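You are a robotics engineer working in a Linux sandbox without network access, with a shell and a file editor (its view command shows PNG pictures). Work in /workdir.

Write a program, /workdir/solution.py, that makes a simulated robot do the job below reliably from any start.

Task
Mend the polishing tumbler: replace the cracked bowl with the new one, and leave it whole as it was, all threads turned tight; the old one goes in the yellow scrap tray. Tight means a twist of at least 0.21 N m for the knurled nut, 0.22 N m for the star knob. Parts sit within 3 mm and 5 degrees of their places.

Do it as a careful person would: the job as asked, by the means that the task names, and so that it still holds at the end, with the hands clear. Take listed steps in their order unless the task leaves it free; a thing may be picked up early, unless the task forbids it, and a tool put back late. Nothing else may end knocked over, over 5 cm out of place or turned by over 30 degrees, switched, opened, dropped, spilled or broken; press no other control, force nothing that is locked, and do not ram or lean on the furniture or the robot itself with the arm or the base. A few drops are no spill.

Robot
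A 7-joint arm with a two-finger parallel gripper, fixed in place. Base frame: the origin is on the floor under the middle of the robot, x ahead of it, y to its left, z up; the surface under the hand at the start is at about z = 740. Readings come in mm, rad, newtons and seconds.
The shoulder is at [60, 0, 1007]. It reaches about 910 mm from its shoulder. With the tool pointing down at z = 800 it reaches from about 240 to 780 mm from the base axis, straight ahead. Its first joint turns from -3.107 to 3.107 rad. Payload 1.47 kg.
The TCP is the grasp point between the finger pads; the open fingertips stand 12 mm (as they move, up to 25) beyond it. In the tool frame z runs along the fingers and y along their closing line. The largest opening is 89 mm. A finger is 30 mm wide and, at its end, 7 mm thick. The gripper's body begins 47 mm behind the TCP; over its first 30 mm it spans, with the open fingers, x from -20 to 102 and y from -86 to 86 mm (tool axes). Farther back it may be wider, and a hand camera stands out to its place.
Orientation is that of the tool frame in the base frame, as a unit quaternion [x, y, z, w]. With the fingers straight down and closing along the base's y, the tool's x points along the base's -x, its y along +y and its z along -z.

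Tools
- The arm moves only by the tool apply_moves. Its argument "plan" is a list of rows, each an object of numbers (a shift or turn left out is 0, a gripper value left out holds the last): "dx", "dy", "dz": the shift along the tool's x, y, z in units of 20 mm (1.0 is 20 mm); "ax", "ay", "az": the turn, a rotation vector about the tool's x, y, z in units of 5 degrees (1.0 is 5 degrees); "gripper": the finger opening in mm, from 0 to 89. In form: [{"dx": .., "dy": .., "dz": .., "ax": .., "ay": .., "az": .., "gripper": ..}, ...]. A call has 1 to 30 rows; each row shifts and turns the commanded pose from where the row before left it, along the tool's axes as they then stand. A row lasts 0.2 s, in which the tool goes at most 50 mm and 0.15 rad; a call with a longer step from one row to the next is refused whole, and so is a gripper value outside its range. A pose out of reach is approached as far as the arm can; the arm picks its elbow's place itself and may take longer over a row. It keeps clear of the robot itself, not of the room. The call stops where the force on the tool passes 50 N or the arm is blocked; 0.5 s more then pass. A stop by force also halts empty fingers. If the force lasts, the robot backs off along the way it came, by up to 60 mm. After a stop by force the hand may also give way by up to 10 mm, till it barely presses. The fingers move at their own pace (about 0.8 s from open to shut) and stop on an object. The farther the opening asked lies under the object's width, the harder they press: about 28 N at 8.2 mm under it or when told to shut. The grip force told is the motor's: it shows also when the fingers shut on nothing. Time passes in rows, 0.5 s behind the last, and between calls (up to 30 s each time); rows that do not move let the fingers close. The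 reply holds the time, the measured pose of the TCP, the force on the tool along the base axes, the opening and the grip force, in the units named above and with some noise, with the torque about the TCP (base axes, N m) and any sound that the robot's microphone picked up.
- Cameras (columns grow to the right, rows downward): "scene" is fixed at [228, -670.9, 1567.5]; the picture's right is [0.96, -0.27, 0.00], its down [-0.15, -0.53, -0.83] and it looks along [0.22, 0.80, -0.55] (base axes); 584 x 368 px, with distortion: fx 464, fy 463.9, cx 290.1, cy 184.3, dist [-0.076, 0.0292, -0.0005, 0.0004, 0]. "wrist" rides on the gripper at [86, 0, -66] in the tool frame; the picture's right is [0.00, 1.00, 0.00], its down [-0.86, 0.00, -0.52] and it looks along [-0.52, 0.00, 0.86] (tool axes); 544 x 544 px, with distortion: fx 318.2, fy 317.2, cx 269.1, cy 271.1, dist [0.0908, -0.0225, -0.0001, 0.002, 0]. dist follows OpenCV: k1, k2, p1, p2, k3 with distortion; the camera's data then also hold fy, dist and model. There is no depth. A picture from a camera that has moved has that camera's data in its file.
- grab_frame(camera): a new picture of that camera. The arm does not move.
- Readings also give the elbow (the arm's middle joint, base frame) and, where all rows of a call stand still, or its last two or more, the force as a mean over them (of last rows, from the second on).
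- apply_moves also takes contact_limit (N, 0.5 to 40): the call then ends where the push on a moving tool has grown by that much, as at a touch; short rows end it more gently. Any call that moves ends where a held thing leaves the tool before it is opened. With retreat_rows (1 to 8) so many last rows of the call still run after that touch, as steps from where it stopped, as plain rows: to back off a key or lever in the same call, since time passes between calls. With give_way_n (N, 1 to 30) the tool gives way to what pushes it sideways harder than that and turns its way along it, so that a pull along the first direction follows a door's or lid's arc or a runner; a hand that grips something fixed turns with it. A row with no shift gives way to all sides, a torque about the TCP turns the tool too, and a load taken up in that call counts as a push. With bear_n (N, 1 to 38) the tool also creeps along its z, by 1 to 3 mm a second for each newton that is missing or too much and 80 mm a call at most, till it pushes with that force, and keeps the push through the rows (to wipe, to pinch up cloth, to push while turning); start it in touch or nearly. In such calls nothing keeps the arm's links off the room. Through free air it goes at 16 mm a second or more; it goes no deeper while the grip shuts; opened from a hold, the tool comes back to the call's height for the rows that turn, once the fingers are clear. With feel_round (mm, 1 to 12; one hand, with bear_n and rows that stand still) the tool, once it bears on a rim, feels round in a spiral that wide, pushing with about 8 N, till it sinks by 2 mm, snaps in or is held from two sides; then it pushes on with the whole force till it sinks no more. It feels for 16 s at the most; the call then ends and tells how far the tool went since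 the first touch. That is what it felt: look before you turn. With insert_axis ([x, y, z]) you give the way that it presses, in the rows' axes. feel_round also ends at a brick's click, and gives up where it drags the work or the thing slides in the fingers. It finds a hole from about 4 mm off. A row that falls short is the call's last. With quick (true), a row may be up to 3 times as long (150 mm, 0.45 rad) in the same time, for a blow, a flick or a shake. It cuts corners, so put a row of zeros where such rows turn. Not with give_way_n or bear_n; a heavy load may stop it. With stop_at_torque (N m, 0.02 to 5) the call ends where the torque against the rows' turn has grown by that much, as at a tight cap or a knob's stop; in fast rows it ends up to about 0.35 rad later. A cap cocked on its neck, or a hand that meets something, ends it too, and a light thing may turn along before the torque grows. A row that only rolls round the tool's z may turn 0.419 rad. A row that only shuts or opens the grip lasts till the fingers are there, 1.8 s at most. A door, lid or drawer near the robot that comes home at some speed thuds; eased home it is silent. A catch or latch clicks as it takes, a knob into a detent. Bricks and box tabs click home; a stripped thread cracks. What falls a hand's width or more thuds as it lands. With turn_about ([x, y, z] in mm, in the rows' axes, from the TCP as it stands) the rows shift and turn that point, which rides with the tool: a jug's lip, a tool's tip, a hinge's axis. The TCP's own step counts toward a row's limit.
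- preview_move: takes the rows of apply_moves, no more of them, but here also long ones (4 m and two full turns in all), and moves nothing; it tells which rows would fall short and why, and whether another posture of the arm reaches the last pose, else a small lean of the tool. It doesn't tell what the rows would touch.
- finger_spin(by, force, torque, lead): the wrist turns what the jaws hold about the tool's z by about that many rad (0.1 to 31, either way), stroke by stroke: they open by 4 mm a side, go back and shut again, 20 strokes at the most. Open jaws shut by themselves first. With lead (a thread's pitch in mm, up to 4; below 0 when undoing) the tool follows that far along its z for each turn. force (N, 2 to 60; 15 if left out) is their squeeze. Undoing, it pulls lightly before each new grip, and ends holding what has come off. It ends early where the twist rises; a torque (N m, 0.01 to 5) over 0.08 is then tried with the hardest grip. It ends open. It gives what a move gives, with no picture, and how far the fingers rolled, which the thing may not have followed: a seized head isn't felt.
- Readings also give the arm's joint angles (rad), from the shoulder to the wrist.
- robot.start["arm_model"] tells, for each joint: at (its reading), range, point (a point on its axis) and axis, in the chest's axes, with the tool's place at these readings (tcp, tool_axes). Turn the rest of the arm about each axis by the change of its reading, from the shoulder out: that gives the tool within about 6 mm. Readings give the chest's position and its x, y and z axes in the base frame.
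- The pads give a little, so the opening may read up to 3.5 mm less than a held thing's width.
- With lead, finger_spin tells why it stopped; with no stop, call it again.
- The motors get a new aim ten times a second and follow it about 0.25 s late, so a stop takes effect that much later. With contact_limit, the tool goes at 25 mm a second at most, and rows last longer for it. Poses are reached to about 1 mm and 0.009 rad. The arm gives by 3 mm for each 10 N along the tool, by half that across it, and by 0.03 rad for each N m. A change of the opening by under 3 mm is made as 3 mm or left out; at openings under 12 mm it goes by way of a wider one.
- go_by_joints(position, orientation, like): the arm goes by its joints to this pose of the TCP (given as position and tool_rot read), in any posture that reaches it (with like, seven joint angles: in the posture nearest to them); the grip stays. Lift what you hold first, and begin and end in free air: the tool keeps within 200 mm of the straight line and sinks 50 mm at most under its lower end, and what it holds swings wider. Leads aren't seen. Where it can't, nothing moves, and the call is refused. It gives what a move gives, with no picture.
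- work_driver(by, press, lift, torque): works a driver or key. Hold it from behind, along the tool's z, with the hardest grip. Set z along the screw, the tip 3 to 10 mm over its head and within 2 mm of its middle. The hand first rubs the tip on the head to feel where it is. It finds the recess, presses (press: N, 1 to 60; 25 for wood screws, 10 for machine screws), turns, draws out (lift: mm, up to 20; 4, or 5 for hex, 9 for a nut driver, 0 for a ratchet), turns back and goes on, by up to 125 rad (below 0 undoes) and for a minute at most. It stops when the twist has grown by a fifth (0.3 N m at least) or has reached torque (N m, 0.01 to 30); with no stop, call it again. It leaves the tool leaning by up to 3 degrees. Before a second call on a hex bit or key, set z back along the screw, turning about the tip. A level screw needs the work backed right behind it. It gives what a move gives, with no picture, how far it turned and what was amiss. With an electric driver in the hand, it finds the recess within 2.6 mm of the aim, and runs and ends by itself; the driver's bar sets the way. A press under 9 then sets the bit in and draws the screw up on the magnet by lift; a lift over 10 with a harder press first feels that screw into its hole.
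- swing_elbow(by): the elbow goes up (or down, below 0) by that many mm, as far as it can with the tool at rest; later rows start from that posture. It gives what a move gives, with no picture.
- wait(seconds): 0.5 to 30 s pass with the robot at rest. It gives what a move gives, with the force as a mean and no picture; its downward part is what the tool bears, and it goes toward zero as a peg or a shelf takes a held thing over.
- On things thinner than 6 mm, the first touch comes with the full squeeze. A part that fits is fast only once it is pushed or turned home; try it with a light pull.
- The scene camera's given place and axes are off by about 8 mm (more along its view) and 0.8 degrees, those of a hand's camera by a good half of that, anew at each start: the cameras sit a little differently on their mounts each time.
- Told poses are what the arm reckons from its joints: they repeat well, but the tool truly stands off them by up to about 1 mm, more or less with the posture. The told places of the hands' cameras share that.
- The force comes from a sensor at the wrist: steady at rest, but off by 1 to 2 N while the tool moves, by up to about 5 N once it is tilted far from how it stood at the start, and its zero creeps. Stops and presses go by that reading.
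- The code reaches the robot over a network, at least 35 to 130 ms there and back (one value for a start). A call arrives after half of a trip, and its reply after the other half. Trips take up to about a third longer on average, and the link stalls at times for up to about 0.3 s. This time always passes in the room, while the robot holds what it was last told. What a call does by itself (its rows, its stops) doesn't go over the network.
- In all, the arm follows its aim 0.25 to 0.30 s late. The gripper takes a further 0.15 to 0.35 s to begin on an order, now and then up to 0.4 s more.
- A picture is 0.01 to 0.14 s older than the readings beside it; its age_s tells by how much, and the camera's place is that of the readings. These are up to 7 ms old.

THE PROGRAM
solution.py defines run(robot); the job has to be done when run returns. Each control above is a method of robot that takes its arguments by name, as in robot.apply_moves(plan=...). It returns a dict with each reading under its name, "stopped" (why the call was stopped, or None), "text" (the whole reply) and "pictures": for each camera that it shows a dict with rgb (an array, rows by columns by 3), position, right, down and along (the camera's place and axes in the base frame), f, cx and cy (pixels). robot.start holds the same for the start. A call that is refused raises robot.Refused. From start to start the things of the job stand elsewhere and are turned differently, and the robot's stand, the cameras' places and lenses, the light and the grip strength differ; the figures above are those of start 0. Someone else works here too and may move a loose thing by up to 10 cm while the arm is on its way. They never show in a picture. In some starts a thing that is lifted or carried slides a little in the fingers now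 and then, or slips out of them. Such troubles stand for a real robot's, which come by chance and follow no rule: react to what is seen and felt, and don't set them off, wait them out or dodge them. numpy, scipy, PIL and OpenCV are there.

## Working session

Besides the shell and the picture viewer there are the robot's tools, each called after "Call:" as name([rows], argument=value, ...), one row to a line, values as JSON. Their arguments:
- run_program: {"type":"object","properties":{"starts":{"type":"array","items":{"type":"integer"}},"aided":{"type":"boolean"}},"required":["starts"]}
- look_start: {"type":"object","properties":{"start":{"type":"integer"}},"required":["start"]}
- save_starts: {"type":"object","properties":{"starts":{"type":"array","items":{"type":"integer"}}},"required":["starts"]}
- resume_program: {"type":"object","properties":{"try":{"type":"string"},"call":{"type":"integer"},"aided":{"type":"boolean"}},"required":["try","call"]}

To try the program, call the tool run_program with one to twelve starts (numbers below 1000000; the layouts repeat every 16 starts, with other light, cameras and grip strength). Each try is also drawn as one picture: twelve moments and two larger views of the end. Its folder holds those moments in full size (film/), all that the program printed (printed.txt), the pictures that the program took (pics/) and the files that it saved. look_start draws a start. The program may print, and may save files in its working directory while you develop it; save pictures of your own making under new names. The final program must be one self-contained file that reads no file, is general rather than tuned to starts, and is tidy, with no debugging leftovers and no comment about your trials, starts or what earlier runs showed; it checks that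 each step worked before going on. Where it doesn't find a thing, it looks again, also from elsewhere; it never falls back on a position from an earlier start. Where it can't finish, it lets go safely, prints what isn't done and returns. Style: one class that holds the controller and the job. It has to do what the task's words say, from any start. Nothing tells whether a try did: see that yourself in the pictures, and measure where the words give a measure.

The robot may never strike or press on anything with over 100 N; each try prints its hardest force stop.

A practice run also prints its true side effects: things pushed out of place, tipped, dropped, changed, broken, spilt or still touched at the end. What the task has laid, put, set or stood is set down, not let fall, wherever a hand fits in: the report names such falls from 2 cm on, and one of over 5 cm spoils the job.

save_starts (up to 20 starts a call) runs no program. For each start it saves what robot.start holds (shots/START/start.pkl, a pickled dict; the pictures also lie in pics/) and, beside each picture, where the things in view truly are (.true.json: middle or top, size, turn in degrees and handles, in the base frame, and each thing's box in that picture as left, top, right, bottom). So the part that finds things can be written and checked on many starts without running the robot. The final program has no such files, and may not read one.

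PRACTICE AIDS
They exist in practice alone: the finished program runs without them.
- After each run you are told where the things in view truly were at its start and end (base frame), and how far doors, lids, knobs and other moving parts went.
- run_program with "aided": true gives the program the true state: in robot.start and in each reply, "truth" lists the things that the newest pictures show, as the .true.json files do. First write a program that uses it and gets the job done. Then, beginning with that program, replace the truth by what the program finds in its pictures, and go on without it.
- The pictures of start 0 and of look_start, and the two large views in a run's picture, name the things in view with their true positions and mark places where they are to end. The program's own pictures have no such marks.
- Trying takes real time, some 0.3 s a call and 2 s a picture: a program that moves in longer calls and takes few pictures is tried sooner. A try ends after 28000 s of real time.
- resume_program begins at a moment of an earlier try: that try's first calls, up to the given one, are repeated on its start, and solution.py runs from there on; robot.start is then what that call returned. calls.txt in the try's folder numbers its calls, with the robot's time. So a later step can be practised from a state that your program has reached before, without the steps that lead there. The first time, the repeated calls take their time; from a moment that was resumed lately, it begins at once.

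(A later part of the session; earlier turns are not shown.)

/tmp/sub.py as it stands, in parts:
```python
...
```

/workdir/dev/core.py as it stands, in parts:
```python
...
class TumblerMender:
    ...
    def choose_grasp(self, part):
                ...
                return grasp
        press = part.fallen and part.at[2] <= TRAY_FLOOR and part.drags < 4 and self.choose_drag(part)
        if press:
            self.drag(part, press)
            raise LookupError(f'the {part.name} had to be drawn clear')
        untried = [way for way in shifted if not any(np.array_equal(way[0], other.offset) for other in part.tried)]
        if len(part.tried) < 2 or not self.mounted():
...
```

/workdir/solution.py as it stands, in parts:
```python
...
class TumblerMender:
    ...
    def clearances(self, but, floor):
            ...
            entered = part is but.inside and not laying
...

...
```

```bash
cd /workdir/dev; python3 - <<'EOF'
exec(open('/tmp/sub.py').read())
sub("""        press = part.fallen and part.at[2] <= TRAY_FLOOR and part.drags < 4 and self.choose_drag(part)
        if press:
            self.drag(part, press)
            raise LookupError(f'the {part.name} had to be drawn clear')
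""","""        if part.fallen and self.make_room(part):
            raise LookupError(f'room had to be made to get at the {part.name}')
""")
sub("""    def choose_grasp(self, part):
""","""    def make_room(self, part):
        \"\"\"Takes the bowl beside a cornered part out of the tray, or draws the part clear; tells whether it did.\"\"\"
        old = self.parts['old']
        if old.done and part.at[2] == TRAY_FLOOR:
            self.transfer(old, self.lay_aside)
            return True
        press = part.at[2] <= TRAY_FLOOR and part.drags < 4 and self.choose_drag(part)
        if press:
            self.drag(part, press)
        return bool(press)

    def choose_grasp(self, part):
""")
sub("kept = part.big and laying and not (part.done and but.fallen)","kept = part.big and laying and not (part.done and (but.fallen or but.key == 'old'))")
save()
EOF
cat mkres.py; python3 mk215.py "P['fibre'].fallen=True; P['fibre'].at=np.array([400.,330,740])"; tail -25 ../solution.py
```

```text
"""mkres.py RUN N [code]: builds solution.py that goes on from the state after call N of a run"""
import sys,io,contextlib,zlib,base64,os; sys.path.insert(0,'/workdir/dev')
from replay import *
run,n=sys.argv[1],int(sys.argv[2]); code=sys.argv[3] if len(sys.argv)>3 else ''
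cache=f'/tmp/res_{run}_{n}.pkl'
if not os.path.exists(cache):
    g={}; exec(compile(open(f'/workdir/runs/{run}/solution.py').read(),'sol','exec'),g)
    f=Fake(run,n); lines=[]; spy,m=g['traced'](f,lines)
    with contextlib.redirect_stdout(io.StringIO()):
        try: g['job'](m)
        except End as e: print(e,file=sys.stderr)
    pickle.dump({k:getattr(m,k) for k in ('mount','datum','axis','bench_colour','tray','rest','bare','outside','votes','parts','held','idle_force')},open(cache,'wb'))
blob=base64.b64encode(zlib.compress(open(cache,'rb').read())).decode()
open('/tmp/x_res.py','w').write(f'''
def job(m):
    import zlib,base64
    fresh=m.parts
    for k,v in pickle.loads(zlib.decompress(base64.b64decode("{blob}"))).items(): setattr(m,k,v)
    for k,p in m.parts.items():
        p.tried=[]
        for a,b in vars(fresh[k]).items():
            if not hasattr(p,a): setattr(p,a,b)
    m.take_aim(); P=m.parts
    {code}
    m.get_ready=lambda:None
    m.mend()
''')
os.system('/workdir/dev/build.sh /tmp/x_res.py')
    lines = []
    spy, m = traced(robot, lines)
    try: job(m)
    except Exception:
        lines.append(traceback.format_exc()); print(traceback.format_exc()[-500:])
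    open('trace.txt', 'w').write('\n'.join(lines))
    start = {k: v for k, v in robot.start.items() if k != 'pictures'}
    pickle.dump(dict(start=start, calls=spy.calls), open('calls.pkl', 'wb'))
    print('t', m.reading['time_s'], 'calls', len(spy.calls))

def job(m):
    import zlib,base64
    fresh=m.parts
    for k,v in pickle.loads(zlib.decompress(base64.b64decode("eJzs3U/IpWl61/HqTvfMBEL+KSIiuHSUEA2JIij0YSYrm4wwkpVI6J5UUiPT3WN3tZigJJvpONi7vLNwkU1cCFmI7owQ5l24yC4IgroQxFVcZXCrEOtPv931Vr9/znnOcz+/+3quz4ch3zTT3fWcc92n6twXNd2/+dr3fvSHHjzzzy++/PHr77z34buPLz7+c+9++M63f+2nf+kb773/8Kff+fBbj7/51vvvv/VrFx//yC+9//Ab7737weP3P/zG44vfvvj49Wd/5sXHX3z3l5//Kb998eaD71x89ZW3L37r4usXX37zlTe/8J2LR69//PovP/61bz98+pe8+it/6+K7/+L5f/tDH7/ydy6+9rWv/d0/feLZ/3nzweOLt7/71b/+n//kN/7Bf/r3P3n4t//wZz/6g8svXf7RT/3Kf/jFL/yfN/7o//3Fv/bHv/Mbb/zjv/Av/9sf/6+f//7/+JV/8/jf/c3ffOPiyV/25Ad56/GH71w8evXjL3zwjbe+9db7T368Rz/x1S/97P/9k//9gzf+6xsXHz35UT9+7a1/+s0PLh699uiLTx/10Q9fPeirT/7gJ7771R//e+/899f/4Eu/fvid//ivXv3Vh79+ePa3/pG3H777jUdP3pFvvffh+zf8xT/05A9+9Mlr+7nPXtujn7zplf3If/mzv3v41p/87uHP/OV//fxv/drjZ+/t60/foA8uPv6xv//Nd779rYdfe+udhx98+61vPH3P/srXL56O5wvfePju4/cf3vHozyb5479xePJ/L//0jUfP//6vv/Wt99791fv+qk/94Pl7+doH3/z1hxdv/uGbf/jRk2d7+P777z152X/+6bv5/E/78cOzd/PDJ3/m+w8/eHzx6GeeP+Wjn7vzB/qff/qXPnz+eD/2j5493qO/fdqDPfrKmx+/+VMfXTz6+Ref5gdvfPo0b79101v0C9979cl/Pno2pLd/5sUD+M9uOoBf+f3f+8IDAAAAAAAAAAAAAAAAAAAAAAAAAAAAAAAAAAAAAAAAAAAAAAAAAAAAAAAAAAAAAAAAAAAAAAAAAAAAAAAAAAAAAAAAAAAAAAAAAAAAAAAAAAAAAAAAAAAAAAAAAAAAAAAAAAAAAAAAAAAAAAAAAAAAAAAAAAAAAAAAAAAAAAAAAAAAAAAAAAAAAAAAAAAAAAAAAAAAAAAAAAAAAAAAAAAAAAAAAAAAAAAAAAAAAAAAAAAAAAAAAAAAAAAAAAAAAAAAAAAAAAAAAAAAAAAAAAAAAAAAAAAAAAAAAAAAAAAAAAAAAAAAAAAAAAAAAAAAAAAAAAAAAAAAAAAAAAAAYLdeuebZH6YfqbVXStrgZQRmwXPrD3MbLzz8oJcRHUtvA6a5D+nBdJae/bTSg+ksPftppQfTWXr2s0rPpbX08GeVnktr6eFPKj2W3tLTn1R6LL2lpz+n9FSaS49/TumpNJce/5TSQ+kuPf8ppYfSXXr+61j3ZaRn0t6q00xZ+YWkZ9LeirOMWfmlROfBg30cypVPZXQePNjJoVz3VEbnwYO9HMo1T2V0HDy1xhhnsN7LiY6Dp1aY4hzWej3RafDMCsdhDmu9oOQweG6N8zCHdV5RchZ8Yp0DMYVVXlJyFnxipQMxgzVeUnIUXFnrRMxghdeUHAVXVjsREzj/NSUnwafWOxITOPtFJSfBp1Y8EnnnvqjkIPjMmmci7txXFZwDL1j1UMSd96qSc+AF6x6KtPNeVnAMvGjlUxF21ssKToFr1j4WWWe9rOAUuGbtYxF2xstKToFrVj8WWWe8ruAQuG79cxG1/HUFZ8BLBhyMpMWvKzgCXjbiZAQtfl3BEfCSEQcjafELC86A60aci6jFryw4BK4bcS6ilr6y4Ax4yZCDkbT0lQVnwEuGHIygpa8sNwE+Z8zRyFn6ynIT4GVjTkbQwpeWmwCfM+ho5Cx8abkJ8HmDzkbKwlcWe/u50ajjkbHwdeXefm4y6HSELHtduXefG406HhELX1fszedmo85HxLLXFXvvucWwA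xKw8GXF3ntuMeqAJCx7WbG3ntsMOyHbW/iqYm89txl1Qra38FWl3nhuN+yMbG3pi0q98dxu1BnZ3MLXFHvjud2oM7K1hS8p9r5zh1GHZGMLX1Hsbecuo07Jtpa+ntz7zh3GHJKNLX41wTee2404I9tb+Fqybz23GXBCznDGPxd62V/FjJaegiE2fp70e88ttjwE99n4gcLvPLfa7gzcb+MHCr/z3Gq7M3CvrR8o+8Zzu+3OwL22fqDsG8/ttjsD99n+gaJvPLfb8AzcY/sHir7x3G7DM3C3wAMl33fusOEZuFPigYJvO3fZ8AzcJfNAubedu2x5Bu6QeZ7g+84dNj0Etwo9TvB95w7bnoJbhR4m+95zi83PwS0yD5J+97lR5CzMI/32c5P0qUhLv//cIH0o0tLvPzdIH4q49AD4vPSZyHvgYM4mfSTmkJ4C16SPw2aevtRnr/bGl5weAy/a9mTE3PSyH9zx35MUOiTbuuvFP7jrTyAie1o2ceerv/o/TCR9YsZLv8OcLH1khku/wZwufWZGS7+/LJA+NIOl316WSJ+awdJvL0ukT81g6beXJdKnZrD028sS6VMzWPrtZYn0qRks/fayRPrUDJZ+e1kifWoGS7+9LJE+NYOl316WSJ+awdJvL0ukT81g6beXJdKnZrD028sS6VMzWPrtZYn0qRks/fayRPrUDJZ+e1kifWoGS7+9LJE+NYOl316WSJ+awdJvL0ukT81g6beXJdKnZrD028sS6VMzWPrtZYn0qRks/fayRPrUDJZ+e1kifWoGS7+9LJI+NmOl312WSJ+awdJvLwukD81o6feXBdKHZrT0+8sC6UMzWvr9ZYH0oRkt/f6yQPrQjJZ+f1kgfWjuc+5jRt9cFlrxAK1rncfMvKmcac2DtJIVH3Prd5NVrHqc1rDqc276VrKWdU/UOUY86CZvIWtb+WQtNehJh799jLD26Rp3bMb+3ZnI2ods3IHZ4IdgDquftWHnZYsfgymsf9yGnZWtfhziRhy7Qcdk0x+MoDHHb8wZ2frHI2TUIRxxOjI/KpurcBhPf9gRPzibqXMiT3naUT8+m1j5LA4+Ec5kC2ueyGked5NHYZRKB/LoB97uaRhhheO47RlwKPfvzAM55RNHHov1VDqOxz5y8uFYQbkjef8jZ5+OFZxyEieZtzO5d0eex6mUelhOV+5EPrj7mdPPxgqqHchnCj4yJ6g53pIPzZGKTrfoY3OUqsMt+tgco+xwqz43R6g63KKPzTGqHsobHzz9TKyj6pm86cnTT8RK6h7Kzz16+nlYSdlfvW949PQDsZK6h7LkQ3OMsoey5ENzlKqHsuIzc6y9nMkCD82xKh7Kis/MCQoOuOg3Do5Wb8DO5O6VG/GNDzz1E3OqaiN2JhuoNmJnsoFqQ672vCxQbsjFHpfT3Xgmp55yscfldHs4lOknYmUOJdPZwaFMPxBrK3cm/Ybz/at/KNOPw+ocSqZT/lCmn4b1FTyUDwo9Kks4lEyn4Jl8UOhRWcKhZDoVD+WDOk/KEg4l0yl9KNPPwRgOJdOpeCavnjr9FAziUDKdwocy/RCMUvdQpp+BYWoeygdFHpNFap7Jaf6FuoxQ9VCyYw4l03EomY5DyXQcSqbjTDIdh5LpOJRMx6FkOg4l03EmmY5DyXQcSqbjUDIdh5LpOJNMx6FkOg4l03EomY5DyXQcSqbjTDIdh5L5OJTMxs+UTMehZDrOJNNxKJmPQ8l0HEqm41AyHWeS2TiTTMeZZD5PTqNTyZycSQAAAAAAAAAAAAAAAAAAAAAAAAAAAAAAAIDrvvdXP/l/Lh5fvP3xF9/78PEH3/zlhxePXnv0xTcffOfi0Q//1sXXL7785iu/8L1Xn/zno4tHb3/3K7//e1+4/i+wBgAAAAAAAAAAAAAAAAAAAAAAAAAAAAAAAAAAAAAAAAAAAAAAAAAAAAAAAAAAAAAAAAAAAAAAAAAAAAAAAAAAAAAAAAAAAAAAAAAAAAAAAAAAAAAAAAAAAAAAAAAAAAAAAAAAAAAAAAAAAAAAAAAAAAAAAAAAAAAAAAAAAAAAAAAAAAAAAAAAAAAAAAAAAAAAAAAAAAAAAAAAAAAAAAAAAAAAAAAAAAAAAAAAAAAAAAAAAAAAAAAAAAAAAAAAAAAAAAAAAAAAAAAAAAAAAAAAAAAAAAAAAAAAAAAAAAAAAAAAAAAAAAAAAAAAAAAAAAAAAAAAAAAAAAAAAAAAAPbkwTXP/jD9SK09KGmTlxGYBk+NGOYWXnj4sS8jOp2mxk1zT9JTaiY97jrSk2okPepa0tNqIj3mWtLTaiI95lrS02oiPeZa0tNqIj3mWtLTaiI95lrS02oiPeZa0tNqIj3mWtLTaiI95lrS02oiPeZa0tNqIj3mWtLTaiI95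lrS02oiPeZa0tNqIj3mWtLTaiI95lrS02oiPeZa0tNqIj3mWtLTaiI95lrS02oiPeZa0tNqIj3mWtLTaiI95lrS02oiPeZa0tNqIj3mWtLTaiI95lrS02oiPeZa0tNqIj3mWtLTaiI95lrS02oiPeZa0tNqIj3mWtLTaiI95lrS02oiPeZa0tNqIj3mWtLTaiI95lrS02oiPeZa0tNqIj3mWtLT6iE95WLS42ohPeRq0vNqIT3katLzaiE95GrS82ohPeRq0vNqIT3katLz6iA943LSA+sgPeNy0gNrIT3katLzaiE95GrS82ohPeRq0vPqIT3lYtLj6iE95WLS4+ohPeVi0uPqIT3lYtLj6iE95WLS4+ohPeVi0uPqIT3lYtLj6iE95WLS4+ohPeVi0uPqIT3lYtLj6iE95WLS4+ohPeVi0uPqIT3lYtLj6iE95WLS4+ohPeVi0uPqIT3lYtLj6iE95WLS4+ohPeVi0uPqIT3lYtLj6iE95WLS4+ohPeVi0uPqIT3lYtLj6iE95WLS4+ohPeVi0uPqIT3lYtLj6iE95WLS4+ohPeVi0uPqIT3lYtLj6iE95WLS4+ohPeVi0uPqIT3lYtLj6iE95WLS4+ohPeVi0uPqIT3lYtLj6iE95WLS4+ohPeVi0uPqIT3lYtLj6iE95WLS4+ohPeVi0uPqIT3lYtLj6iE95WLS4+ohPeVi0uPqIT3lYtLj6iE95WLS4+ohPeVi0uPqIT3lYtLj6iE95WLS4+ohPeVi0uPqIT3lYtLj6iE95WLS4+ohPeVi0uPqIT3lYtLj6iE95WLS4+ohPeVi0uPqIT3lYtLj6iE95WLS4+ohPeVi0uPqIT3lYtLj6iE95WLS4+ohPeVi0uPqIT3lYtLj6iE95WLS4+ohPeVi0uPqIT3lYtLj6iE95WLS42oiPeZa0tPqIT3lYtLjaiE95GrS82ohPeRq0vNqIT3katLzaiE95GrS82ohPeRq0vNqIT3katLz6iE95WLS4+ohPeVi0uPqIT3lYtLj6iE95WLS4+ohPeVi0uPqIT3lYtLjaiI95lrS02oiPeZa0tNqIj3mWtLTaiI95lrS02oiPeZa0tNqIj3mWtLTaiI95lrS0+oiPedS0sPqIj3nUtLD6iI951LSw2oiPeZa0tNqIj3mWtLTaiI95lrS02oiPeZa0tNqIj3mWtLT6iI951LSw+oiPedS0sPqIj3nUtLD6iI951LSw+oiPedS0sNqIj3mWtLTaiI95lrS02oiPeZa0tPqIj3nUtLD6iI951LSw+oiPedS0sPqIj3nUtLDaiI95lrS02oiPeZa0tNqIj3mWtLTaiI95lrS0+oiPedS0sPqIj3nUtLD6iI951LSw+oiPedS0sPqIj3nUtLD6iI951LSw+oiPedS0sPqIj3nUtLD6iI951LSw2oiPeZa0tNqIj3mWtLTaiI95lrS02oiPeZa0tNqIj3mWtLTaiI95lrS02oiPeZa0tNqIj3mWtLTaiI95lrS02oiPeZa0tNqIj3mWtLTaiI95lrS02oiPeZa0tNqIj3mWtLTaiI95lrS02oiPeZa0tNqIj3mWtLTaiI95lrS02oiPeZa0tNqIj3mWtLTaiI95lrS02oiPeZa0tNqIj3mWtLTaiI95lrS02oiPeZa0tNqIj3mWtLTaiI95lrS02oiPeZa0tNqIj3mWtLTaiI95lrS02oiPeZa0tNqIj3mWtLTaiI95lrS02oiPeZa0tNqIj3mWtLTaiI95lrS02oiPeZa0tNqIj3mWtLTaiI95lrS02oiPeZa0tNqIj3mWtLTaiI95lrS02oiPeZa0tNqIj3mWtLTaiI95lrS0+oiPedS0sNqIj3mWtLTaiI95lrS02oiPeZa0tNqIj3mWtLT6iI951LSw+oiPedS0sPqIj3nUtLD6iI951LSw2oiPeZa0tNqIj3mWtLT6iI951LSw+oiPedS0sPqIj3nUtLD6iI951LSw+oiPedS0sPqIj3nUtLD6iI951LSw+oiPedS0sNqIz3oStKzaiM96ErSs2ojPehK0rNqIz3oStKzaiM96ErSs2ojPehK0rNqIz3oStKzaiM96ErSs2ojPehK0rNqIz3oStKz6iM96ULSo+ojPelC0qPqIz3pQtKj6iM96ULSo+ojPelC0qPqIz3pQtKj6iM96ULSo+ojPelC0qPqIz3pQtKj6iM96ULSo2okPeo60pNqJD3qOtKTaiQ96jrSk2okPeo60pNqJD3qOtKTaiQ96jrSk2okPeo60pNqJD3qOtKTaiQ96jrSk2okPeo60pPqJD3rMtKD6iQ96zLSg+okPesyvvflT/6fi8cXb3/8+j957/HDDy4evfboi28++M7Fox/+rYuvX3z5zVd+4XuvPvnPR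xePfuK7X/nDX/wb0ScGAAAAAAAAAAAAAAAAAAAAAAAAAAAAAAAAAAAAAAAAAAAAAAAAAAAAAAAAAAAAAAAAAAAAAAAAAAAAAAAAAAAAAAAAAAAAAAAAAAAAAAAAAAAAAAAAAAAAAAAAAAAAAAAAAAAAAAAAAAAAAAAAAAAAAAAAAAAAAAAAAAAAAAAAAAAAAAAAAAAAAAAAAAAAAAAAAAAAAAAAAAAAAAAAAAAAAAAAAAAAAAAAAAAAAAAAAAAAAAAAAAAAAAAAAAAAAAAAAAAAAAAAAAAAAAAAAAAAAAAAAAAAAAAAAAAAAAAAAAAAAAAAAAAAAAAAAAAAAAAAAAAAAAAAAAAAAAAAAAAAAAAAAAAAAAAAAAAAAAAAAAAAAAAAAAAAAAAAAAAAAAAAAAAAAAAAAAAAAAAAAAAAAAAAAAAAAAAAAAAAAAAAAAAAAAAAAAAAAAAAAAAAAAAAAAAAAAAAAAAAAAAAAAAAAAAAAAAAAAAAAAAAAAAAAAAAAAAAAAAAAAAAAAAAAAAAAAAAAAAAAAAAAAAAAAAAAAAAAAAAAAAAAAAAAAAAAAAAAAAAAAAAAAAAAAAAAAAAAAAAAAAAAAAAAAAAAAAAAAAAAAAAAAAAAAAAAAAAAAAAAAAAAAAAAAAAAAAAAAAAAAAAAAAAAAAAAAAAAAAAAAAAAAAAAAAAAAAAAAAAAAAAAAAAAAAAAAAAAAAAAAAAAAAAAAAAAAAAAAAAAAAAAAAAAAAAAAAAAAAAAAAAAAAAAAAAAAAAAAAAAAAAAAAAAAAAAAAAAAAAAAAAAAAAAAAAAAAAAAAAAAAAAAAAAAAAAAAAAAAAAAAAAAAAAAAAAAAAAAAAAAAAAAAAAAAAAAAAAAAAAAAAAAAAAAAAAAAAAAAAAAAAAAAAAAAAAAAAAAAAAAAAAAAAAAAAAAAAAAAAAAAAAAAAAAAAAAAAAAAAAAAAAAAAAAAAAAAAAAAAAAAAAAAAAAAAAAAAAAAAAAAAAAAAAAAAAAAAAAAAAAAAAAAAAAAAAAAAAAAAAAAAAAAAAAAAAAAAAAAAAAAAAAAAAAAAAAAAAAAAAAAAAAAAAAAAAAAAAAAAAAAAAAAAAAAAAAAAAAAAAAAAAAAAAAAAAAAAAAAAAAAAAAAAAAAAAAAAAAAAAAAAAAAAAAAAAAAAAAAAAAAAAAAAAAAAAAAAAAAAAAAAAAAAAAAAAAAAAAAAAAAAAAAAAAAAAAAAAAAAAAAAAAAAAAAAAAAAAAAAAAAAAAAAAAAAAAAAAAAAAAAAAAAAAAAAAAAAAAAAAAAAAAAAAAAAAAAAAAAAAAAAAAAAAAAAAAAAAAAAAAAAAAAAAAAAAAAAAAAAAAAAAAAAAAAAAAAAAAAAAAAAAAAAAAAAAAAAAAAAAAAAAAAAAAAAAAAAAAAAAAAAAAAAAAAAAAAAAAAAAAAAAAAAAAAAAAAAAAAAAAAAAAAAAAAAAAAAAAAAAAAAAAAAAAAAAAAAAAAAAAAAAAAAAAAAAAAAAAAAAAAAAAAAAAAAAAAAAAAAAAAAAAAAAAAAAAAAAAAAAAAAAAAAAAAAAAAAAAAAAAAAAAAAAAAAAAAAAAAAAAAAAAAAAAAAAAAAAAAAAAAAAAAAAAAAAAAAAAAAAAAAAAAAAAAAAAAAAAAAAAAAAAAAAAAAAAAAAAAAAAAAAAAAAAAAAAAAAAAAAAAAAAAAAAAAAAAAAAAAAAAAAAAAAAAAAAAAAAAAAAAAAAAAAAAAAAAAAAAAAAAAAIAxfvD96wUAAAAA2NrLe0p7SwAAAABgK/ftJ+0tAQAAAIDRlu4p7SsBAAAAgHOdu5+0twQAAAAAzjVqT2lvCQAAAADcZ6v9pH0lAAAAAHCb1J7S3hIAAAAASO8l7S0BAAAAgPQe0t4SAAAAAPpK7xvtKwEAAACA9J7R3hIAAAAA+krvE+0tAQAAAID0/tC+EgAAAAD6Su8LZykAAAAAkJPeD85aAAAAAGC89B6wWgEAAACA9aX3flULAAAAAJwvvefbWwEAAACA06X3ensvAAAAAHC79P6uWwEAAACAz6T3dfoAAAAAANpL7+f05gIAAABAB+k9nB5XAAAAANiz9P5NlxUAAAAA9iC9Z9N1CwAAAAAVpfdqOqYAAAAAUEF6j6bbFgAAAABmlN6babYAAAAAkJTej+lcBQAAAICE9F5M5y4AAAAAjJTef2nNAgAAAMCa0vsurV0AAAAAOEd6v6X7LAAAAACcIr3P0n0XAAAAAO6S3l9pzwIAAADAi9L7KlUAAAAA+krvpVRvKgAAAAC9pPdRqscUAAAAgH1K751UzykAAAAA+5DeM6muUQAAAABqSu+VVEcWAAAAgBrSeyTVLQoAAADAnNJ7I9VkAQAAAJhDek+kOlMBAAAA2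FZ6H6Q6cwEAAADYRnoPpFqpAAAAAKwrve9R3UMBAADYN/dBGC+931HdUwEAANgn90IYJ73PUe1QAAAAanMvhPHS+xvVTgUAAKAm90MYJ72vUVUAAABm534I46X3M6rq1yUAAIDZuR/COOk9jKr69QgAAGB26XuheyIdpD9XqurXIwAAgNml74HuiexZ+vOjqn4dAgAAmF363ue+SAfpz4uq+nUIAABgdul7nvsie5b+XKiqX38AAABml77XuTfSQfpzoKp+/QEAAJhd+h7n3siepc+7qs5TAAAAbpa+r81SGCl9vlV1vgIAAHBd+p42a2EN6XOsqnUKAADQVfo+Vq2wRPrcqmq9AgAAdJO+h1Uv3CV9PlV1PwUAANir9H1rr4UXpc+jqu6vAAAAe5O+Z3UpPaXPnar2KQAAQFXp+1T30kP6nKlq3wIAAFSRvj/p9bIv6fOkqnpVAACAWaXvS3pcqS19flRVbysAAMAs0vcjXVZqSJ8TVdVjCwAAkJK+D+m6ZU7pc6GqurQAAACjpe89uk3JSs9fVXWtAgAAjJK+72imbCs9b1XVUQUAADhX+l6jc5Ux0nNVVd26AAAAp0rfY3TOsq70PFVVUwUAALhP+t6itcoy6bmpqs5WAACAl6XvKffeYy7neA69udwtPR9V1dkLAACQvpfcel+5vLvp59O7y3XpeaiqVisAANBP+h7yuXvJ5WlNP68e167S77uqavUCAAD7l753fO4ecnle08+vp7WL9PusqrqXAgAA+xW/b1yu2/Tr0fO6N+n3U1V1bwUAAPYnfs+4HNv069N1Wl36/VNV3VsBAID9id0vLrdt+j6l67aK9PukqrrXAgAA+7H5feJyjqbvVTqms0q/L6qqey0AALAfm90jLudq+l6l2zQt/fpVVfdeAACgvs3uD5dzN32/0m27tfTrVVXdewEAgPqG3RcuazZ9z9JMR0m/LlXVLgUAAOoadk+43EfT9y3Ndi3p16Gq2qUAAEBdq98PLvfV9H1L5+qp0s+rqtqtAABAPavdBy57NH3v0jl7n/Tzqap2KwAAUM/Z94DLnk3fv3TuXkk/h6pq1wIAAHWc/f3/Up9K38NUNVc/D6jOWwAAoI6l93G93vQ9TFW3r58HVOcvAAAwv3Pv43pz0/cxVR1XPw+o1isAADC/te/ler3pe5mqrrjnuFzW9HOrKgAAMLNR93G9uen7maqesd+4PK/p51dVAABgZqPu43pz0/czVT1hn3E5punXpdq5AADAfLa+l+v1pu9pqpr/eTD9OlU7FgAAmE/qXq7Xm76vqWru58H061XtWAAAYB6p+7je3fS9TbVj0597n3/VwOceAACYx6XO2PS9TbVT0593Pw+oBj//AABA3qVWaPr+prrnpj/fPv+q+QIAANurdj/X603f41T30PTn2Odfdb4CAADb2cs9XZ8nfZ9Trdj059bnX3XeAgAA4+39vt616fucaqWmP68+/6rzFwAAWF/Xe/uXJnkO+wrVfNOfS59/1XoFAADWs9f7+5cWNv3c9hWqgT3DZc+m33fVPRQAADhf1Xv80v2jPeXdTd/zVBNNf+7STb//qnsoAACw3Kz3+NH7R3vKu5u+56lu0fTnbNam56JauQAAwPHS9/r03tGe8rSm73uqI5r+XFVpek6qFQsAANxv9L0+vU+0pxzb9L1PdY2mP0fVmp6XasUCAAC3W+ten94XppveF8zS9P1P9ZSmPy97aXqOqpUKAAB8Zu37e3o/OEvTe4JZmr7/qR7T9Odkb03PU7VCAQCAz4y6n6f3g7M0vSeYren7oOpNTX8u9t70fFVnLgAAdLL1vTy9F5yt6f3ArE3fC7V30+e/a9NzV52pAACwJ7Pez9N7wdma3gvM3vQ9UXs1fd67Nz1/1ZkKAACVVLuXp/eBsze9H5i16Xui9mj6nOv1ps+DarIAADCTvd7L03vA2ZveC8ze9L1R99X0edbjmj4nqokCAMAW0t97U/fz9P6vStP7gCpNf360dtPnV09r+ryoJgoAAGtIf6+d9V6e3v9VaXpO1Zr+XGmtps+rntf0+VHdogAAcIz099aq9/L03q9a0/Oq1vTnS+du+nzqmKbPlerIAgDAU+nvpXu9n6f3flWbnlu1pj9vOlfT51HHNn2+VEcUAIAe0t87u97P03u+6k3Pr2rTnz/NNn3+dNumz5vqmgUAYB/S3yvTTd8T7SnHND2/6k1/LnXbps+bZps+f6rnFACAWtLfH2dt+l5oPzm26TlWb/rzqWObPl86V9PnUfWcAgAwh/T3wqpN3wftKbdpeo57afrzqus2fZ507qbPp+opBQBgW+nvf3tr+v53X9N7vb02Pde9NP351fOaPj9aq+nzqnpMAQBYV/r73d6bvued2vQ+b69Nz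3VvTX+u9bimz4nWbvr8qt5VAADWkf5e16Xp+92pTe/x9t70fPfW9Odb7276fOi+mj7PqjcVAIB1pL/X7b3p+9zSpvd4e296vntt+vOu15s+D7rPps+16osFAGBd6e93e236Hre06f1dl6bnvPemP/9dm5679mr6vKsCALC+9Pe7vTR9X1ur6f1dt6bnvfemf17o0vSctXfT5197FwCAdaW/31Vv+n62dtN7u25Nz3vvTf/8sPem56v6VPpzoD0LAMBY6e971Zq+l63d9L6ua9Nz79L0zxd7aXqOqnc1/fnQXgUAYKz0970qTd/DRjW9r+va9Ny7Nf3zR9Wm56Z6StOfF913AQDYRvp736xN37dGN72n6970/Ls2/fNKlabnpLqk6c+N7rsAAGwj/b1vtqbvWVs1vafT502fg25N//wya9NzUV2z6c+T7qsAAGwr/f1vlqbvVVs1vZfT602fh65N/3wzS9NzUB3Z9OdL91EAADLS3wPd07dpei+n15s+D92b/vnHz3uq45r+nGntAgCQlf4+6H4+tul9nN7c9LnQ50n/vOTnPdVxTX/+9KW+sXGP/XHtKQEAphL/3uqePrSb7d8Oekof6BTd/N68UdPvq07eWRzGNv051FoFAGAO6T2i/eSY2k/WaHxfoc+k78f2kxrpkVbf9xz7fCs1/bnUGgUAYA7pfaL95JjaU9ZofE+h15q+J9tL6hZNn9vU+U2/Xp2zAADMKb1ftKdcp5v/8xYPek7T+wq9uel782z7Ha3Z9Dmd7XynX5fOWQAA5pTeL9pXrlN7ylpN7zH05qbvzfaTuqTp81nl3Kdfj85VAADmlN4r2leuU3vKWk3vNfTuxu/PK7+epa87PQe9uenzWf1zkX4dmi0AAHNL7xPtKcfUnrJG0/sOvbvV9jDp+78955im5zhrvZ+6pAAA1JDeK9pXjq095ZxN7z/0uM62b0nf81P7pW5Nz6lKvb96TAEAqCW9T7Sv3Lb2lHM0vQfR45raq6Tv9VX2TXtreg7V6/3WmwoAQC3pPaJ9Zbb2lJmm9yF6WkfvT9L3+NmanneVc6U31/uvAADUld4f2lPOVXvKbZrej+iynn1PXvj36d703Lc+R7NJz3/0uUk/p44pAAA1pfeH9pVz155ybNP7Ej2tS+/F6fv63po+B+een71In4O1zkv6+XTdAgCwD+n9oX1ljV7dA9L7vb00vTfRZbWfnKvp89BlL3ms9Hmwr+xdAAD2Ib03tK8s0sP1pvd81Zveo+iZfUn6ft698fNwVa5Jnwv7yh4FAGBf0vtCe8oiPdzd9N6vWuP7FF2l6fu5Xq+95NxmPx/p59NlBQBgX9L7wnTj+78qPZzW9B5w9qb3a3pe0/dyvbv2kzXMej7S51ePKwAA+5TeE87S+B5w9h7Oa3oveGxfvgeN/vvHf//X1j9+8abv5Xpa7SVrmPV8pM+v3l0AAPYtvSecpfF94Kw9rNuzfz8i2zr0bvo+rufVfrKG2c5F+tzq3QUAYN/S+8HZGt8LztbD2NpHFnXYd9P3cF239pM1zHYu0udWrxcAgB7Se8HZGt8LztbDtv10DsztsM+m7+E6tvaTNcTPw2Hb59DjCgBAD+m94KyN7wdn6WHjUsthH03fv3Xb+vmmBvtKBQCgn/Q+cPbG94TpHjYutRxqN33/1mypIb2n9PNFtgAA9JTeB87e+L4w1cPGpZZD7abv35opNdlT9ioAAL2l94CzN74vTPWwcanlULPp+7dmyj7YV/YoAAC9pfeAVRrfG27dw8allkOtpu/dmi37YE+57wIAwFPp/V+1xveHW/WwcanlUKvp+/foe3j6dc1a9im1p5zt55O9FQAAXpTe/1VrfI84uoeNSy2HGu1+z07vHdJln4adl8NpTZ/vvRQAAG6S3vtVbXyfOKqHjUsthxp1r75Zei9h78Ea7Cn3UQAAuEl631e18X3iqB42LrUc5q579GnSewrzYon0ntK+8rwCAMBd0vu+6o3vFdfuYeNSy2HuukefJ72/MC9Okd5T2lcuKwAA3CW959tL4/vFtXrYuNRymLPuy+tK7zHMkWPYU9YqAACcIr3n20vje8Zze9i41HKYs+7HY6X3G+bLXdJ7SvvK4woAAKdI7/f20vie8dweNi61HOaq+/C20nsO8+Ym9pRzFwAAlkjv9/bW+L5xaQ8bl1oOc9U9OCO99zB3XjTLntK+8uYCAMAS6b3eXhvfO57aw8allsMcdf+dg/0HM5htT2lf+QAAAM6W3uftvfH947E9bFxqOWTqHjw3exBmYE85VwEAYA3pfd5eG98/HtvDxqWWw7Z1/63FHoSk2faUbfeVV997AABgBel93t4b30Pe10OozO2wTe2narOnJMmeMlz7SQAABkjv8bo0vo+8r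Ydwmcthm9pP7Ys9JQmz7inb7CvtKQEAGCC9v+vW+F7yykEj/cRm+5pzn3fl2k/tmz0lW5p9T7n3fSUAAIyU3t916+Z7ySsHnaHD742Dn3/r10sN9iJsafb9pD0lAAAsl97bdevm+8krB52hm90jB7+OrV4ntdiLsIWuPx+mCwAAW0jv7brW76ds1pdsfr9c63XcU/fi3uxH2MKsP//tfV8JAABbSO/rurfcnpJVxO+bh3XrPsyLnAdGqrafrL6nBACALaX3dPq80/37cxgqfe9c6z7vXsxNnAtGqrqnrLqvBACAhPSeTp939T3l4ZbCGdyLuYtzwUj2lNsUAACS0vs5fV57SipxP+YuzgUjVN1PVttXAgBAUno/p9c77H/3DStyP+YuzgUj7GVPOeu+EgAAZpDey+nNHfbv1YEVuCdzF+eDNe1tP2lPCQAA90vv5fTm2lcyI/dj7mKPwpr2uqecZV8JAAAzSu/j9ObaUzIj92TuYq/Cmva6n7SnBACA26X3cXp37SmZiXsyd7FXYU173U+m95UAADCz9B5Oj6s9JTNwX+YY9iyco8t+MrWvBACAmaX3b3pa7SlJcl/mGPYsnMOeckwBAKCS9P5NT6s9JQln35MPo5+QGfh9YSzRdT+51b4SAAAqSe/d9LTaU5Jw7/7x1LJL/nl7LNF9PzlqTwkAABWl9266rPaURB3OLLtkT8kp7Cdvrs8HAACdpfdtel7tKdnUYaWyS1vvKe1jijvoXfV5AACgo/SeTdepPSWbOKxUdim1p7SfqcHvnzytJ38Orr4PAADADqT3bHpe7SnZxGGlsmuL943fP/Ovt6+ckn9Pznm1nwQAoKP0nk3XqT0lQx1WLrtkT9nbrXM56JLaUwIA0FF6v6brFoY4rFx26ez/HfdK+8qX/z6Mce/e+KBr1F4eAIBO0ns1XbcwxGHlskur/XMnz9xX3rbf4Tynvv+6bv0+SgAAOknv13SdwhCHlcsuxf99Ooeb6/ejnWbt91/XqXMLAEAn6f2arlMY4jCo7NIs+8lj95V73//M8v7rmb18AAAAbaT3a7pOYYjDoLJLs+4pj91Xzrq3TP9+VfvJUD/h13kAADpJ79d0ncIQh8FlVzbbk11+0sOynv3jD5LeP9pPTtZP+PUeAIBO0vs1XacwxGFw2ZXN92WXL/3xwqb3f7M3vq9rWr/uAwDQWXrPpucVhjhsVHYhti+7cnnPn3dP0/vAWZrez+nz+HUfAIDO0ns2Pa8wxGGjsgvT7c0eHPnn3dL0vtBesmc/Nye//gMA0FB6z6bnFYY4bFxKm35/9uDIP++WpveJ076vumrtKQEAIL9n0/MKQxw2LqV13aOl9457ez+79tY5+h4AAEBj6X2bLisMcQiVkkbt1aru2+wh9ZSeu6f0fQAAgD1K79t0WWGIQ7iUcu6e7Uu31D5O99yjPy++DwAA0FB636bLCkMcJilTW/r7/m7bS97W+DlUHdC195S+FwAAsCfpfZsuKwxxmKxM6dTf73jqftKeUvfYk3//se8FAAA0lN636bLCEIdJS8S5/3zEpftJe0rdYxf/c0l9PwAAoKH03k1PKwxxmLysatS/x+Xc/aR9pe6pZ//7k3xPAACgofTeTU8rDHEoVo4y+t83vfZe0p5S99TVPn++JwAA0Eh676anFYY4FG1za+8hl/57uu0pVT/rsM+j7wsAADSQ3rvpaYUhDjvpTm21j7ytW+8n7Sm1cu0pAQDgfOn9mx5XGOKw0xaT3kfe9j7aU6re31n2k743AACwB+n9mx5XGOLQrJOYdS+Z3k/aU2rFDv/cfv+eP75nrwkAADNI79V03cIQB72xC6X3j8fuIe+rPaXq/U1/zo/9fZgAADBSel+mmcIQB010673jqbWn1F32Zbf990f+fYb977uP/fPtKwEA2EB6H6ZzFoY4qH7W9H7SvlJX7X0ul/XoX79P3U/aUwIAsKH0nktrF4Y4qH7W9F7SnlLP6pXLsR326/2g/aTvEwAAvaT3V9qjMMRBNb+PtKfURX3Z5dhu9uv+sXvHE/eTvlcAAOxDej+lCsMcVPP7SHtKPalXLrdt+nuA7xUAAPuW/n6oekphiIN2bnoPaU+pJ/XK5bZN//rv+wUAwD6kv/eprtFP70swwkE7Nr1/tKfUk3rlMtP09wD7SgCAuaW/x6lu0c/dl2CEg3Zsev9oT6lH9cplpunvAfaUAABZ6e9nqsnee2+CEQ7aqem9oz2lntQrl5mmvxfYTwIAjJX+HqY6Y4++N8EIB+3Q9L7RnlIX9crltk1/L7CfBAA4T/p7lmrFnnx/ghV9eg4Puuem94z2lXpWr1xu2/T3g+HfPwAAikt/n1LdQ8++P8GKrs6lPdC+m94v2lPqWb1yuU3T3xOGfw8BA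Jhc+vuSaoeudo+CFf3gjee1D9pn03tFe0pdpVcut2n6+8Lq3z8AACaT/n6k2rmr36NgRbftKe2Faje9T7Sn1FV75XJs098XVv/+AQCwsfT3H1W9435wOaiwovv2lPZDNZreH9pT6tBeuRzb9PeG1b5/AACsLP39RlUX3AsuNyqs6Ng9pT3RnE3vDe0pdZNejm36+8Nq30MAABZKf49R1RXvBZcbF1Z06p7S3miOpveF9pS6aS/HNv094uzvIQAAt0h/T1HVDe8Fl6HCis7dU9ofbdv0njDd9PuvoV6Oafp7xOLvHwAAn0h/L1HV4L3gcpLCitbaU9ojjWl6Lzhr03PRjXvlct2mv1ec/D0EAGgj/b1DVedtfC/5cmFFa+8p7ZPOa3r/V6XpOenGvXK5TtPfK07+HgIAtJP+/qGq8zW+j7ytsKLRe0r7pbub3vdVbXpuunEv1236+8XR30MAgLbS30NUdZ7G95D3FVa09Z6y+74pvd/bS9Nz1I17uU7T3y/u/f7x/9u7mxDL0ruO46XT3dOZSeIYBgwuwiyCTBADwY1voR4jpsQrA4lbQ+iZrs5tptMdq7sZkxgT8zIzbcq3WIYYJQTMwmwUIYvoph8UQcGAC0UUF4ZAEkgWbhIEJeO9deuU1bfrVt2Xc87/Oed8PjB859Z0d9W5L6fu+U33DADAnOj3J6oacF2QO1aoUfRO2dcdKvr+63ujH19tubmeRr/fWPg+BABggej3Kara4nVB7mihRqXulF3ZqaLvh6E2+nHXllvJ6zX6/cbC9yEAAOeIfr+iqi1cF+SOF2rU1Z1Sh93w3UzbbSWv1+j3HQ+9DwEAWFL0+xZVbeB6IPesUCM7pXax4buZtttKXq3R7z8eej8CALCm6PcxqlrD9UDuaaFGdkrtYsN3M223lbxaw9+HAADUJPp9japucF2Qe16oUfTepLpJw/czbaeVvFzD34cAANQs+v2Nqq5xXZAHUqhR9M6kuknD9zNtp5V8dsPfhwAANCT6fY6qLnE9kAdaqFH0zqS6ScP3M22nlXx2w96PAAC0JHqHUdVTrgfywAs1it6ZVDdp+H6m7bSST2/r70MAAIJE7zGqap+0V9Kk6J1JdZOG72faTiv59NonAYChiN5lVHUrfg8srWkLNha9L6nW0fD9TNtpJT9Y+yQAMFTRO43qkBq+A5batKCwguhdSbXOhu9n2k4r+cHaJwGAoYrebVSH0PAdsPQm3aT/tT2MRu9Gqm02+ryiLbWSZ7FPAgBDF73fqPa54ftfV5p0nUbvhvZJVTulbthKnsUuCQAMXfSOo9qnhu99XW3SdWrfU+1fq9dv9PlFW+oR+yQAwIOi9x3VLjd85+t6k65SO6Rqf3rev2+IPt9owz1inwQAeFD0zqPaxYbve31p0lUavauoao275KrfZypJ+1D7JADA6aL3HtUuNXzX62uTntXwPWWui3589A6k2kYXvj6Ovk9czg/eXtTqxy3qwvNlJWmXa5cEADhb9P6jWmLD97uhNXWsW0v+uPkfv+LPK2WPid6HVNvoeb/v8bx9sa6eu1NWknapy/5+WvskADB00XuQakkN3+uG2qQnG73XqPahK///5lveI1feKavOS9qFrrpTAgAMVfQupFpCw3e6oTfpyUbvO6pd7nnn++gdcuOdsuq8pCV25f8+KQDAwEXvQ6qRDd/ndCbpVPS+o9qFRv+57GJ2yqrzkpbU83ZKAABOF70XqbbR8D1OT2/Sqej9R7XJrvrnrfu2Pza2U1atJC2h5z3fAQA4W/R+pNpkw3c4Pbtp2I3ej1Tr7LLn5UU73ao/vm91Pu127ZMAAPWI3pFUm2j4/qbLNQ270buS6jpt+v8/M7R9sra9Mmlk7ZMAAPWK3pVUN2n43qbrNQ2z0TuT6snO7yvRO93Qu/b5tJK0zc6/fgAAqEf0zqS6TsN3Nt2slTSsRu9SOow2/fsetZk6r3ar9kkAgGZE702qqzR8X9N6WknDaPRupd3u8e93nP/nWftU59du9Pj9CAAAjYjenVSXafiupvW2kobR6J1Ly6w/b60n6/xaeAEAaFX0DqV6suE7mjbbSup3o3cwbaaL/r8ZyzZ6D9MyW/v5tZJ0k/rz3QAAMaJ3KdVDWQfRSup3o/c0Xa0P7Y8L9sjoPUv72cZ2ykrSVer/kwMAECt6n9JhN3w303ZbSf3swv+eoLbahb/f0R6pBbaxfbKS9MwesU8CAJQleq/SYTV8L9OYVtIwGr3XDaXz55fo3Ul1lTa2T85L+kCPLPr3FgAAxIrerbTfDd/HtIymYTd6z+tKl/3vQEbvS6p1tLWdspKG3fN+XzUAAGWI3rG0nw3fxbSsJj2t0btgY/vios6fL+Y+Hr0bqUbUTtlslz0/AQBQhug9S/vZ8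F1My2rSZRq9N9a9Q1Y7jB1Stcadsuq6Us97xD4JANBt0buW9rPh+5iW0aTrNHyXXPC6jt51VPvU1nfKSupZjyz971XslAAARYves7TfDd/JNLZJ62xrfy7bLqlqpyy8q+6S9kkAgG6I3rF0GA3fyzSmlaS1ND/Y49fZOXuj3VG1vNZ2fl1X6mbtkwAAwxC9Y2m/G76XaUwrSc/sInm92iVVy2/4TllJhffIuvuknRIAoJuidywdRsN3M223laRnys02eo9RVTulfRIAgFVE71c6rIbvZ9pOK2kgnZfLbPQ+o6pb5eyUlVRGN90l7ZQAAP0QvVvpMBu912jDraSedV7uR6N3G9UhtfbzbF1STO2TAACcJnq30mE2ep/Rhpp60nl5GI3ecVT73MHvlEfq3iftlAAA/RK9V+mwG73LaM1NHW8l68lG7zuqfWpxO2UlNdQj9kkAAJYRvVOpHsrai6aOtpJ1mUbvPKpdbrE7ZSXV06Z2STslAMAwRO9UqoeydrqV1LFmraPR+49qF1r7+bZuabPaJwEAqEP0PqV6KGunW0kda9YmGr0HqZbY4nfKSlqyR9raJ+2UAADDEL1PqZ5s9L6ia7aSOtJK1jYbvROpRrYzO2Ulnd62d0n7JADAMEXvU6onG359xoPyOa2kjjRrCY3ejVTbbOd2ykqaxT4JAECboncp1dNqnyxMXtDUsVayltjoPUm1idb+emlJ1D5ppwQAGLboPUr1rNorC5EXNHWs87KW3Oh9SbWOdm2ntE8CABApeodSXab2ymB5QVPHWsna5UbvTqqrtPSdMnqXtFMCAHCa6B1KdZkSJM+1kjrWrH1s9A6lelZL3Smj90j7JAAAZ4nen1RXKS3Lc52XCm8l65AavU+pHqq7G4reI+2UAAAsI3p3Ul2ntCTPdV4qvJWsQ270XqXDbtReGb0/2icBANhE9O6kukrr+v0lnCPPdV4qvFl1caP3Kx1G294po/dHOyUAAHWI3p1U16m9smF5rvNS4c2qyzd6z9J+tq2dMnp3tE8CAFCn6L1JdZPaKxuWF3w8daRZdf1G71za7Ta9U0bvjnZKAACaFL03qW5Se2VD8oKPp460klU3b/Tupd1q3c+/4+97heyO9kkAAJoUvTOp1lF7Zc3ygo+nwjsvqzbX6D1My2zt+2THdkoAANhE9L6kWmftlTXJCz6eOtJKVm2/0TuZxrb2fdJOCQDAgETvSqpNlA3lBR9PHWklq8Y3ejfTdlvbLtmxvRIAAOoUvSupNlHWlOdup451XlYtr9F7mjbTxvZJOyUAAAMSvSepNllWlOdup471PFm13EbvbLpZG9snC90pAQCgCdE7kmqTfWh342x57nbqWJeVVctv9O6m67W2XdJOCQDAgEXvSapN1l65pDx3O3Wsy8qq3W30Dqdnt7HvZ/ZJAAAGJHpHUm2j9spz5LnbqSNdV1btfqN3OZ21ejwa/35mpwQAYACi9yPVNmuvXCDP3U4d6bqyan8bvdsNpfP3e193SgAAiBC9H6m2WXvlnDx3O3Wk68qqw2v0rtf1nnf/2ikBAKA+0buRakTtlUfy3O3Uka4rq2r07teVLnt/9m2nBACASNF7kWpkB79X5rnbqSPdVFZV++XpXfV+a+37ln0SAIABid6LVCM72L0yz91OHemmsqraL2fd9P6xUwIAQP2idyLVEjp4qfDWJavq0HfLuu6Pru+UAABQouh9SLWkDlYqvHXLqjq0/bLu47ZTAgBA/aJ3IdUSOzip8NYtq2rf98umj6/170/2SQAABiR6F1ItqcfXo0ORCm/dsqr2db9s+3jslAAAUL/oXUi1xPZ2r8xzt1PhrVtW1VLa1X2yald2SgAA6JLoPUi15B5fl/ZFnrudCm/dsqqW3lJ3yfnaKQEAoDnRe5BqyT2+Pu26PHc7FdqmZFXVetr69yP7JAAAAxK9A6l2ocfXqV2V526nQtu0rKpd6bnn48K+LjslAABsLnr/Ue1Sj69XuybP3U6FtmlZVUttbefnwr/OpnZKAADok+j9R7VLPb5u7Yo8dzsV2qZlVS2trZ2vO/L1rrpTAgBAH0XvPqpdbGf2yjx3OxXapmVVLaXFnL+78nVvn14AAOij6OsF1S63+L0yz91OhbUtWVWHuksufR4v/Ti2twAAYDDC33+rdrjFynO3U2FtS1ZV++RqLfV4AABgCKLfd6v2ocVLhbVtWVXtk+u1Ev35AQBgCKLf/6v2qcVKhbVtWVXtkpt13uC/rwAAQIOi3/+r9qHH1/HR8tztVFjbllXVPrlZl9X25wMAgD6Kfv+v2qeG75Xznz8V1rZlVbVLbtZNtf35AACgy6Lf/6v2seF7ZSUV0ihZVe2Tm7UpbX0eAADooujrANU+NnyvTIU0SlZV++RmB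QAA2hd9HaDa54btlamQRsuqapdcrwAAQPuirwNUh9DW98pUSKNlVbVPrlcAAKB90dcBqkNqa3tlKqTRsqpGn/e6WgAAIE709YDqkNr4XpmCW4qsOrxGn9/6UgAAIE709YDqENvYXpmCW5qs2v9Gn8/6VgAAIE709YDqkFv7XpmCW5qs2t9Gn7/6WgAAIF70dYHqkFvbXpmCW5qs2p9Gn6eGUgAAIF70dYGqbm2+V6bgliardr/R56W+FQAAKF/0dYOq1nAdnYJauqzanUaff7peAACgP6KvL1R1g+vtFNTSZdXyG32+6UoBAIDhiL7+UNUNrstTUEuXVctt9PmllAIAAMyLvk5R1VOu3/PWclJQS5dVy2n0+STsPAYAALCm6OsZVT3lOj9vnS0FtXRZNb7R54/Gz08AAAANib7eUdUz9oC8dboU1NJl1fYbfZ6o/bwDAAAQJPp6SFWX2A3y1oNSy+2KrNpeo88La59PAAAAChd93aSqS+wL+aip5XZFVm2+0eeBhecHAACAnoi+vlLVNfaI1FK7JqvW1+jX+0OvewAAgJ6Lvv5S1RW6vfWg1HC7Kp/zcdUz2vbrGgAAgAeF7y+qen63H+yx1FCHIuuQ2/TrFgAAgNWE7y+qen63T++xVFOHKuuQan8EAAAoU/j+oqpr75S175VDlXUItUMCAAB0Q/gOo6rxe+VQZe1j7ZAAAADdFL6/qOrGO+XGe+XQZe1y7ZAAAAD9EL6/qGptO+Xae2VpctDn0yK76HUBAABAP4XvMKpa20659F7JTNaIrvt6AAAAoN/CdxhVrW2fPHev5EFZm2jdrwcAAACGIXyPUdXGdsqH9kpOl3WZtvX8BwAAYNjCdxlVPX+vXPTxJcucrCcb/XwHAACAqejrU1VtoNunf3xpWfvQ8OfhggIAAMBpoq9XVTVgJ8rah0Y/j1Z+3gEAAMASoq9fVTVgN8paYqOfF7U/zwAAAGAF0dexqhqwH2Vts9GPd2vPKwAAANhA9HWtqgbuSlnraPTjGF0AAACoU/R1rqoG7kxZT2v041JqAQAAoEnR172qGt/oXdD+WHYBAACgDdHXv6paTqN3RPtjWQUAAIAI0dfDqlpOo3dH+2NMAQAAoATR18eqWl7tj8MoAAAAlCT6OllVy639sV8FAACALoi+flbV8lqJ/jp0swIAAECXRF9Hq2r5u1X0163LFQAAALos+rpaVbuzS0Ufr55eAAAA6IPo62tV7d7uFH3/6BYAAAD0VvT1tuoQ2jfR9+fQCgAAAEMQff2t2sUyE/049L0AAAAwJNHX4aollfVEP259KQAAABB/fa7aRGlX9OPd1QIAAAD/L/o6XXWZ0g3Rz5PSCwAAACwWfd2uwyz9Fv38Kq0AAADA8qKv47UfhZOin4/RBQAAAFYXfT2vZRbqEP089noBAACA7oi+vtd2CpGin/9eVwAAANAd0df7ulqhi6JfN153AAAAUL7o6/+hF4Yk+vXm9QkAAADlit4B+lbgfNGvU69fAAAAKFf0PlBageZFv8693gEAAKA80TuBHQKGy3kBAAAAqETviPYFwHkDAAAAqNgdgWjOLwAAAIBdAIjm/AMAAAC43gdKYZ8EAAAAAEphlwQAAAAAAAAAAAAAAAAAAAAAAAAAAAAAAAAAAAAAAAAAYNj+8AOXZ39zcOfg2f2L77uyd+f2wYcOnt6/8PzNW88ejN/ypnce3nzk+d33H4xf2L90Z7y3e+XqwU56/T9OfWX/wu3x3TsHo639i7fHt/buHPzi/77yyiv7F5699cKNg3v7jzx7/T2TPHrr5rtv37l79eDl/QtXb93cnXzo+6/cOXhm/9Kta9du7x7+3bUrN27s3pz8k8u37+xduXl19+r0J44nn+36zfdMf8D1m7evX92d/N2FO3f3bh7sVMewf/Hq3pX33J5+DZeu7j536/23D951sH/xzt71yS8x+bsLN6+8d/dg/1W371zZe+rwsCZf9O7k0++k33797Fe4NN69/p7x5DCe3L8wvnVjenw/9ZGjX/yF61fvjCcfeFuefeCRvevvndx8y+yfj5588WB6tHu7k489du3Q7GPXrjy3ezC6OHrN6MmXJjfvXL85vZt2tj/35Xd86xNv+PLO9pc+8NWdP3/yg5N/OLnrrkyObOf+//z4oZ37/zG7d188uDt5VK5df3byy1ePxfgD48+NPzjaGv/65K8PHd7d49+4N/7wvfFHXh7/5r3xR58Zf+yZ8cfvjT9xb/ziM+OXnhm/fHxXje9Nfs5vvetgvD/563f2X334Kz/1wpXb4929g/Hv7aT9b85+3O+PLo0/tZN+8o+mPjv+g53007PjHR+MXju69OLB+NOjC4f9zOjS6NWjSy8djD+7s/2Nx976vj/918d27v/V7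CfubP9zdZDjP9m5/9+zr2K0dXhcj9y4fvXkUX3xxFF9rzqql6ujGl8YPzra+sTB+FUvHbzz4OnR940emdz4wXs/N3sItz6aDvP5F2Z96qU0fUove1dMPvnk6D/599XRv3H8qdGPTA/759PR0+DajVu39g5Gj0+fCr/8scOHafSq6f2wk14zO9jRGw/vjqdHvzB6fHZ3VA/1/b+c5h3f3tk+ul9md8c/VHfS12YP++xeuTl5OZ24V/56/MGd9MNHX/PmD/njz9+8u3dj9+pTh59mesyfr475iekjfvS0P3zEZ1/V9IB/9OiBe2J2wE/Mnp2HN6eP/+OjJ2YH/JXpo//WX925/83v/M3v/srT393Z/pdpv/O3swOunt7b/zn79WZP79t3dndvnDzkv6vr6X34K598en/y16qDvTj39P6Zrx++dKcH+2NHB3txdrBPHh3sxcODfXTyer44PdjpS/kLsyf3iZfy9Ci/Vh3l7Je8dniUjz539/b4+q2bJ4/zn46O8w3jD01ebmse5Gv37j777O7eU8e//vQwf6I6zMtzj+nP/tvsiA9Grxtdnh3f645OWpePju+J0eXp8Y3/eHos35v9w537X53dVbOn6PQMeeI4/v2hx+vl5V+4T3x4+grLr2yPZ6+0tNoLd//Vz+1dee75yRP68DvO9OjvHb+K3z55Ff/S9LCfnB3G+EuTx33yCL9z9vwbvf3Be+DNh/fAk6O3jd5++HS+n6fP5vd94fhlu7N99JHZA/3do593dDq7ufvCyXvlWw+dzmb3yr1z7pU3ffuLf/EDr30hfWPv49s/dO1ja53O9i9Pvpjl75Hx18efHn9j/JnxN6dH/dXqYI9epTvbR9+Npkc9/rO7z96dfJPcnTwFntl/7PrVG7vvvnZrb/Kt7rwT9MOmR3T3zf8H5JCYpg=="))).items(): setattr(m,k,v)
    for k,p in m.parts.items():
        p.tried=[]
        for a,b in vars(fresh[k]).items():
            if not hasattr(p,a): setattr(p,a,b)
    m.take_aim(); P=m.parts
    m.held=None
    for k,p in P.items(): p.on_stud=p.done=k not in ('knob','fibre','old')
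    P['old'].done=True; P['old'].at=np.array([501.,196,744]); P['knob'].at=np.array([559.,473,740]); P['fibre'].at=np.array([339.,257,753])
    P['fibre'].fallen=True; P['fibre'].at=np.array([400.,330,740])
    m.get_ready=lambda:None
    m.mend()
```

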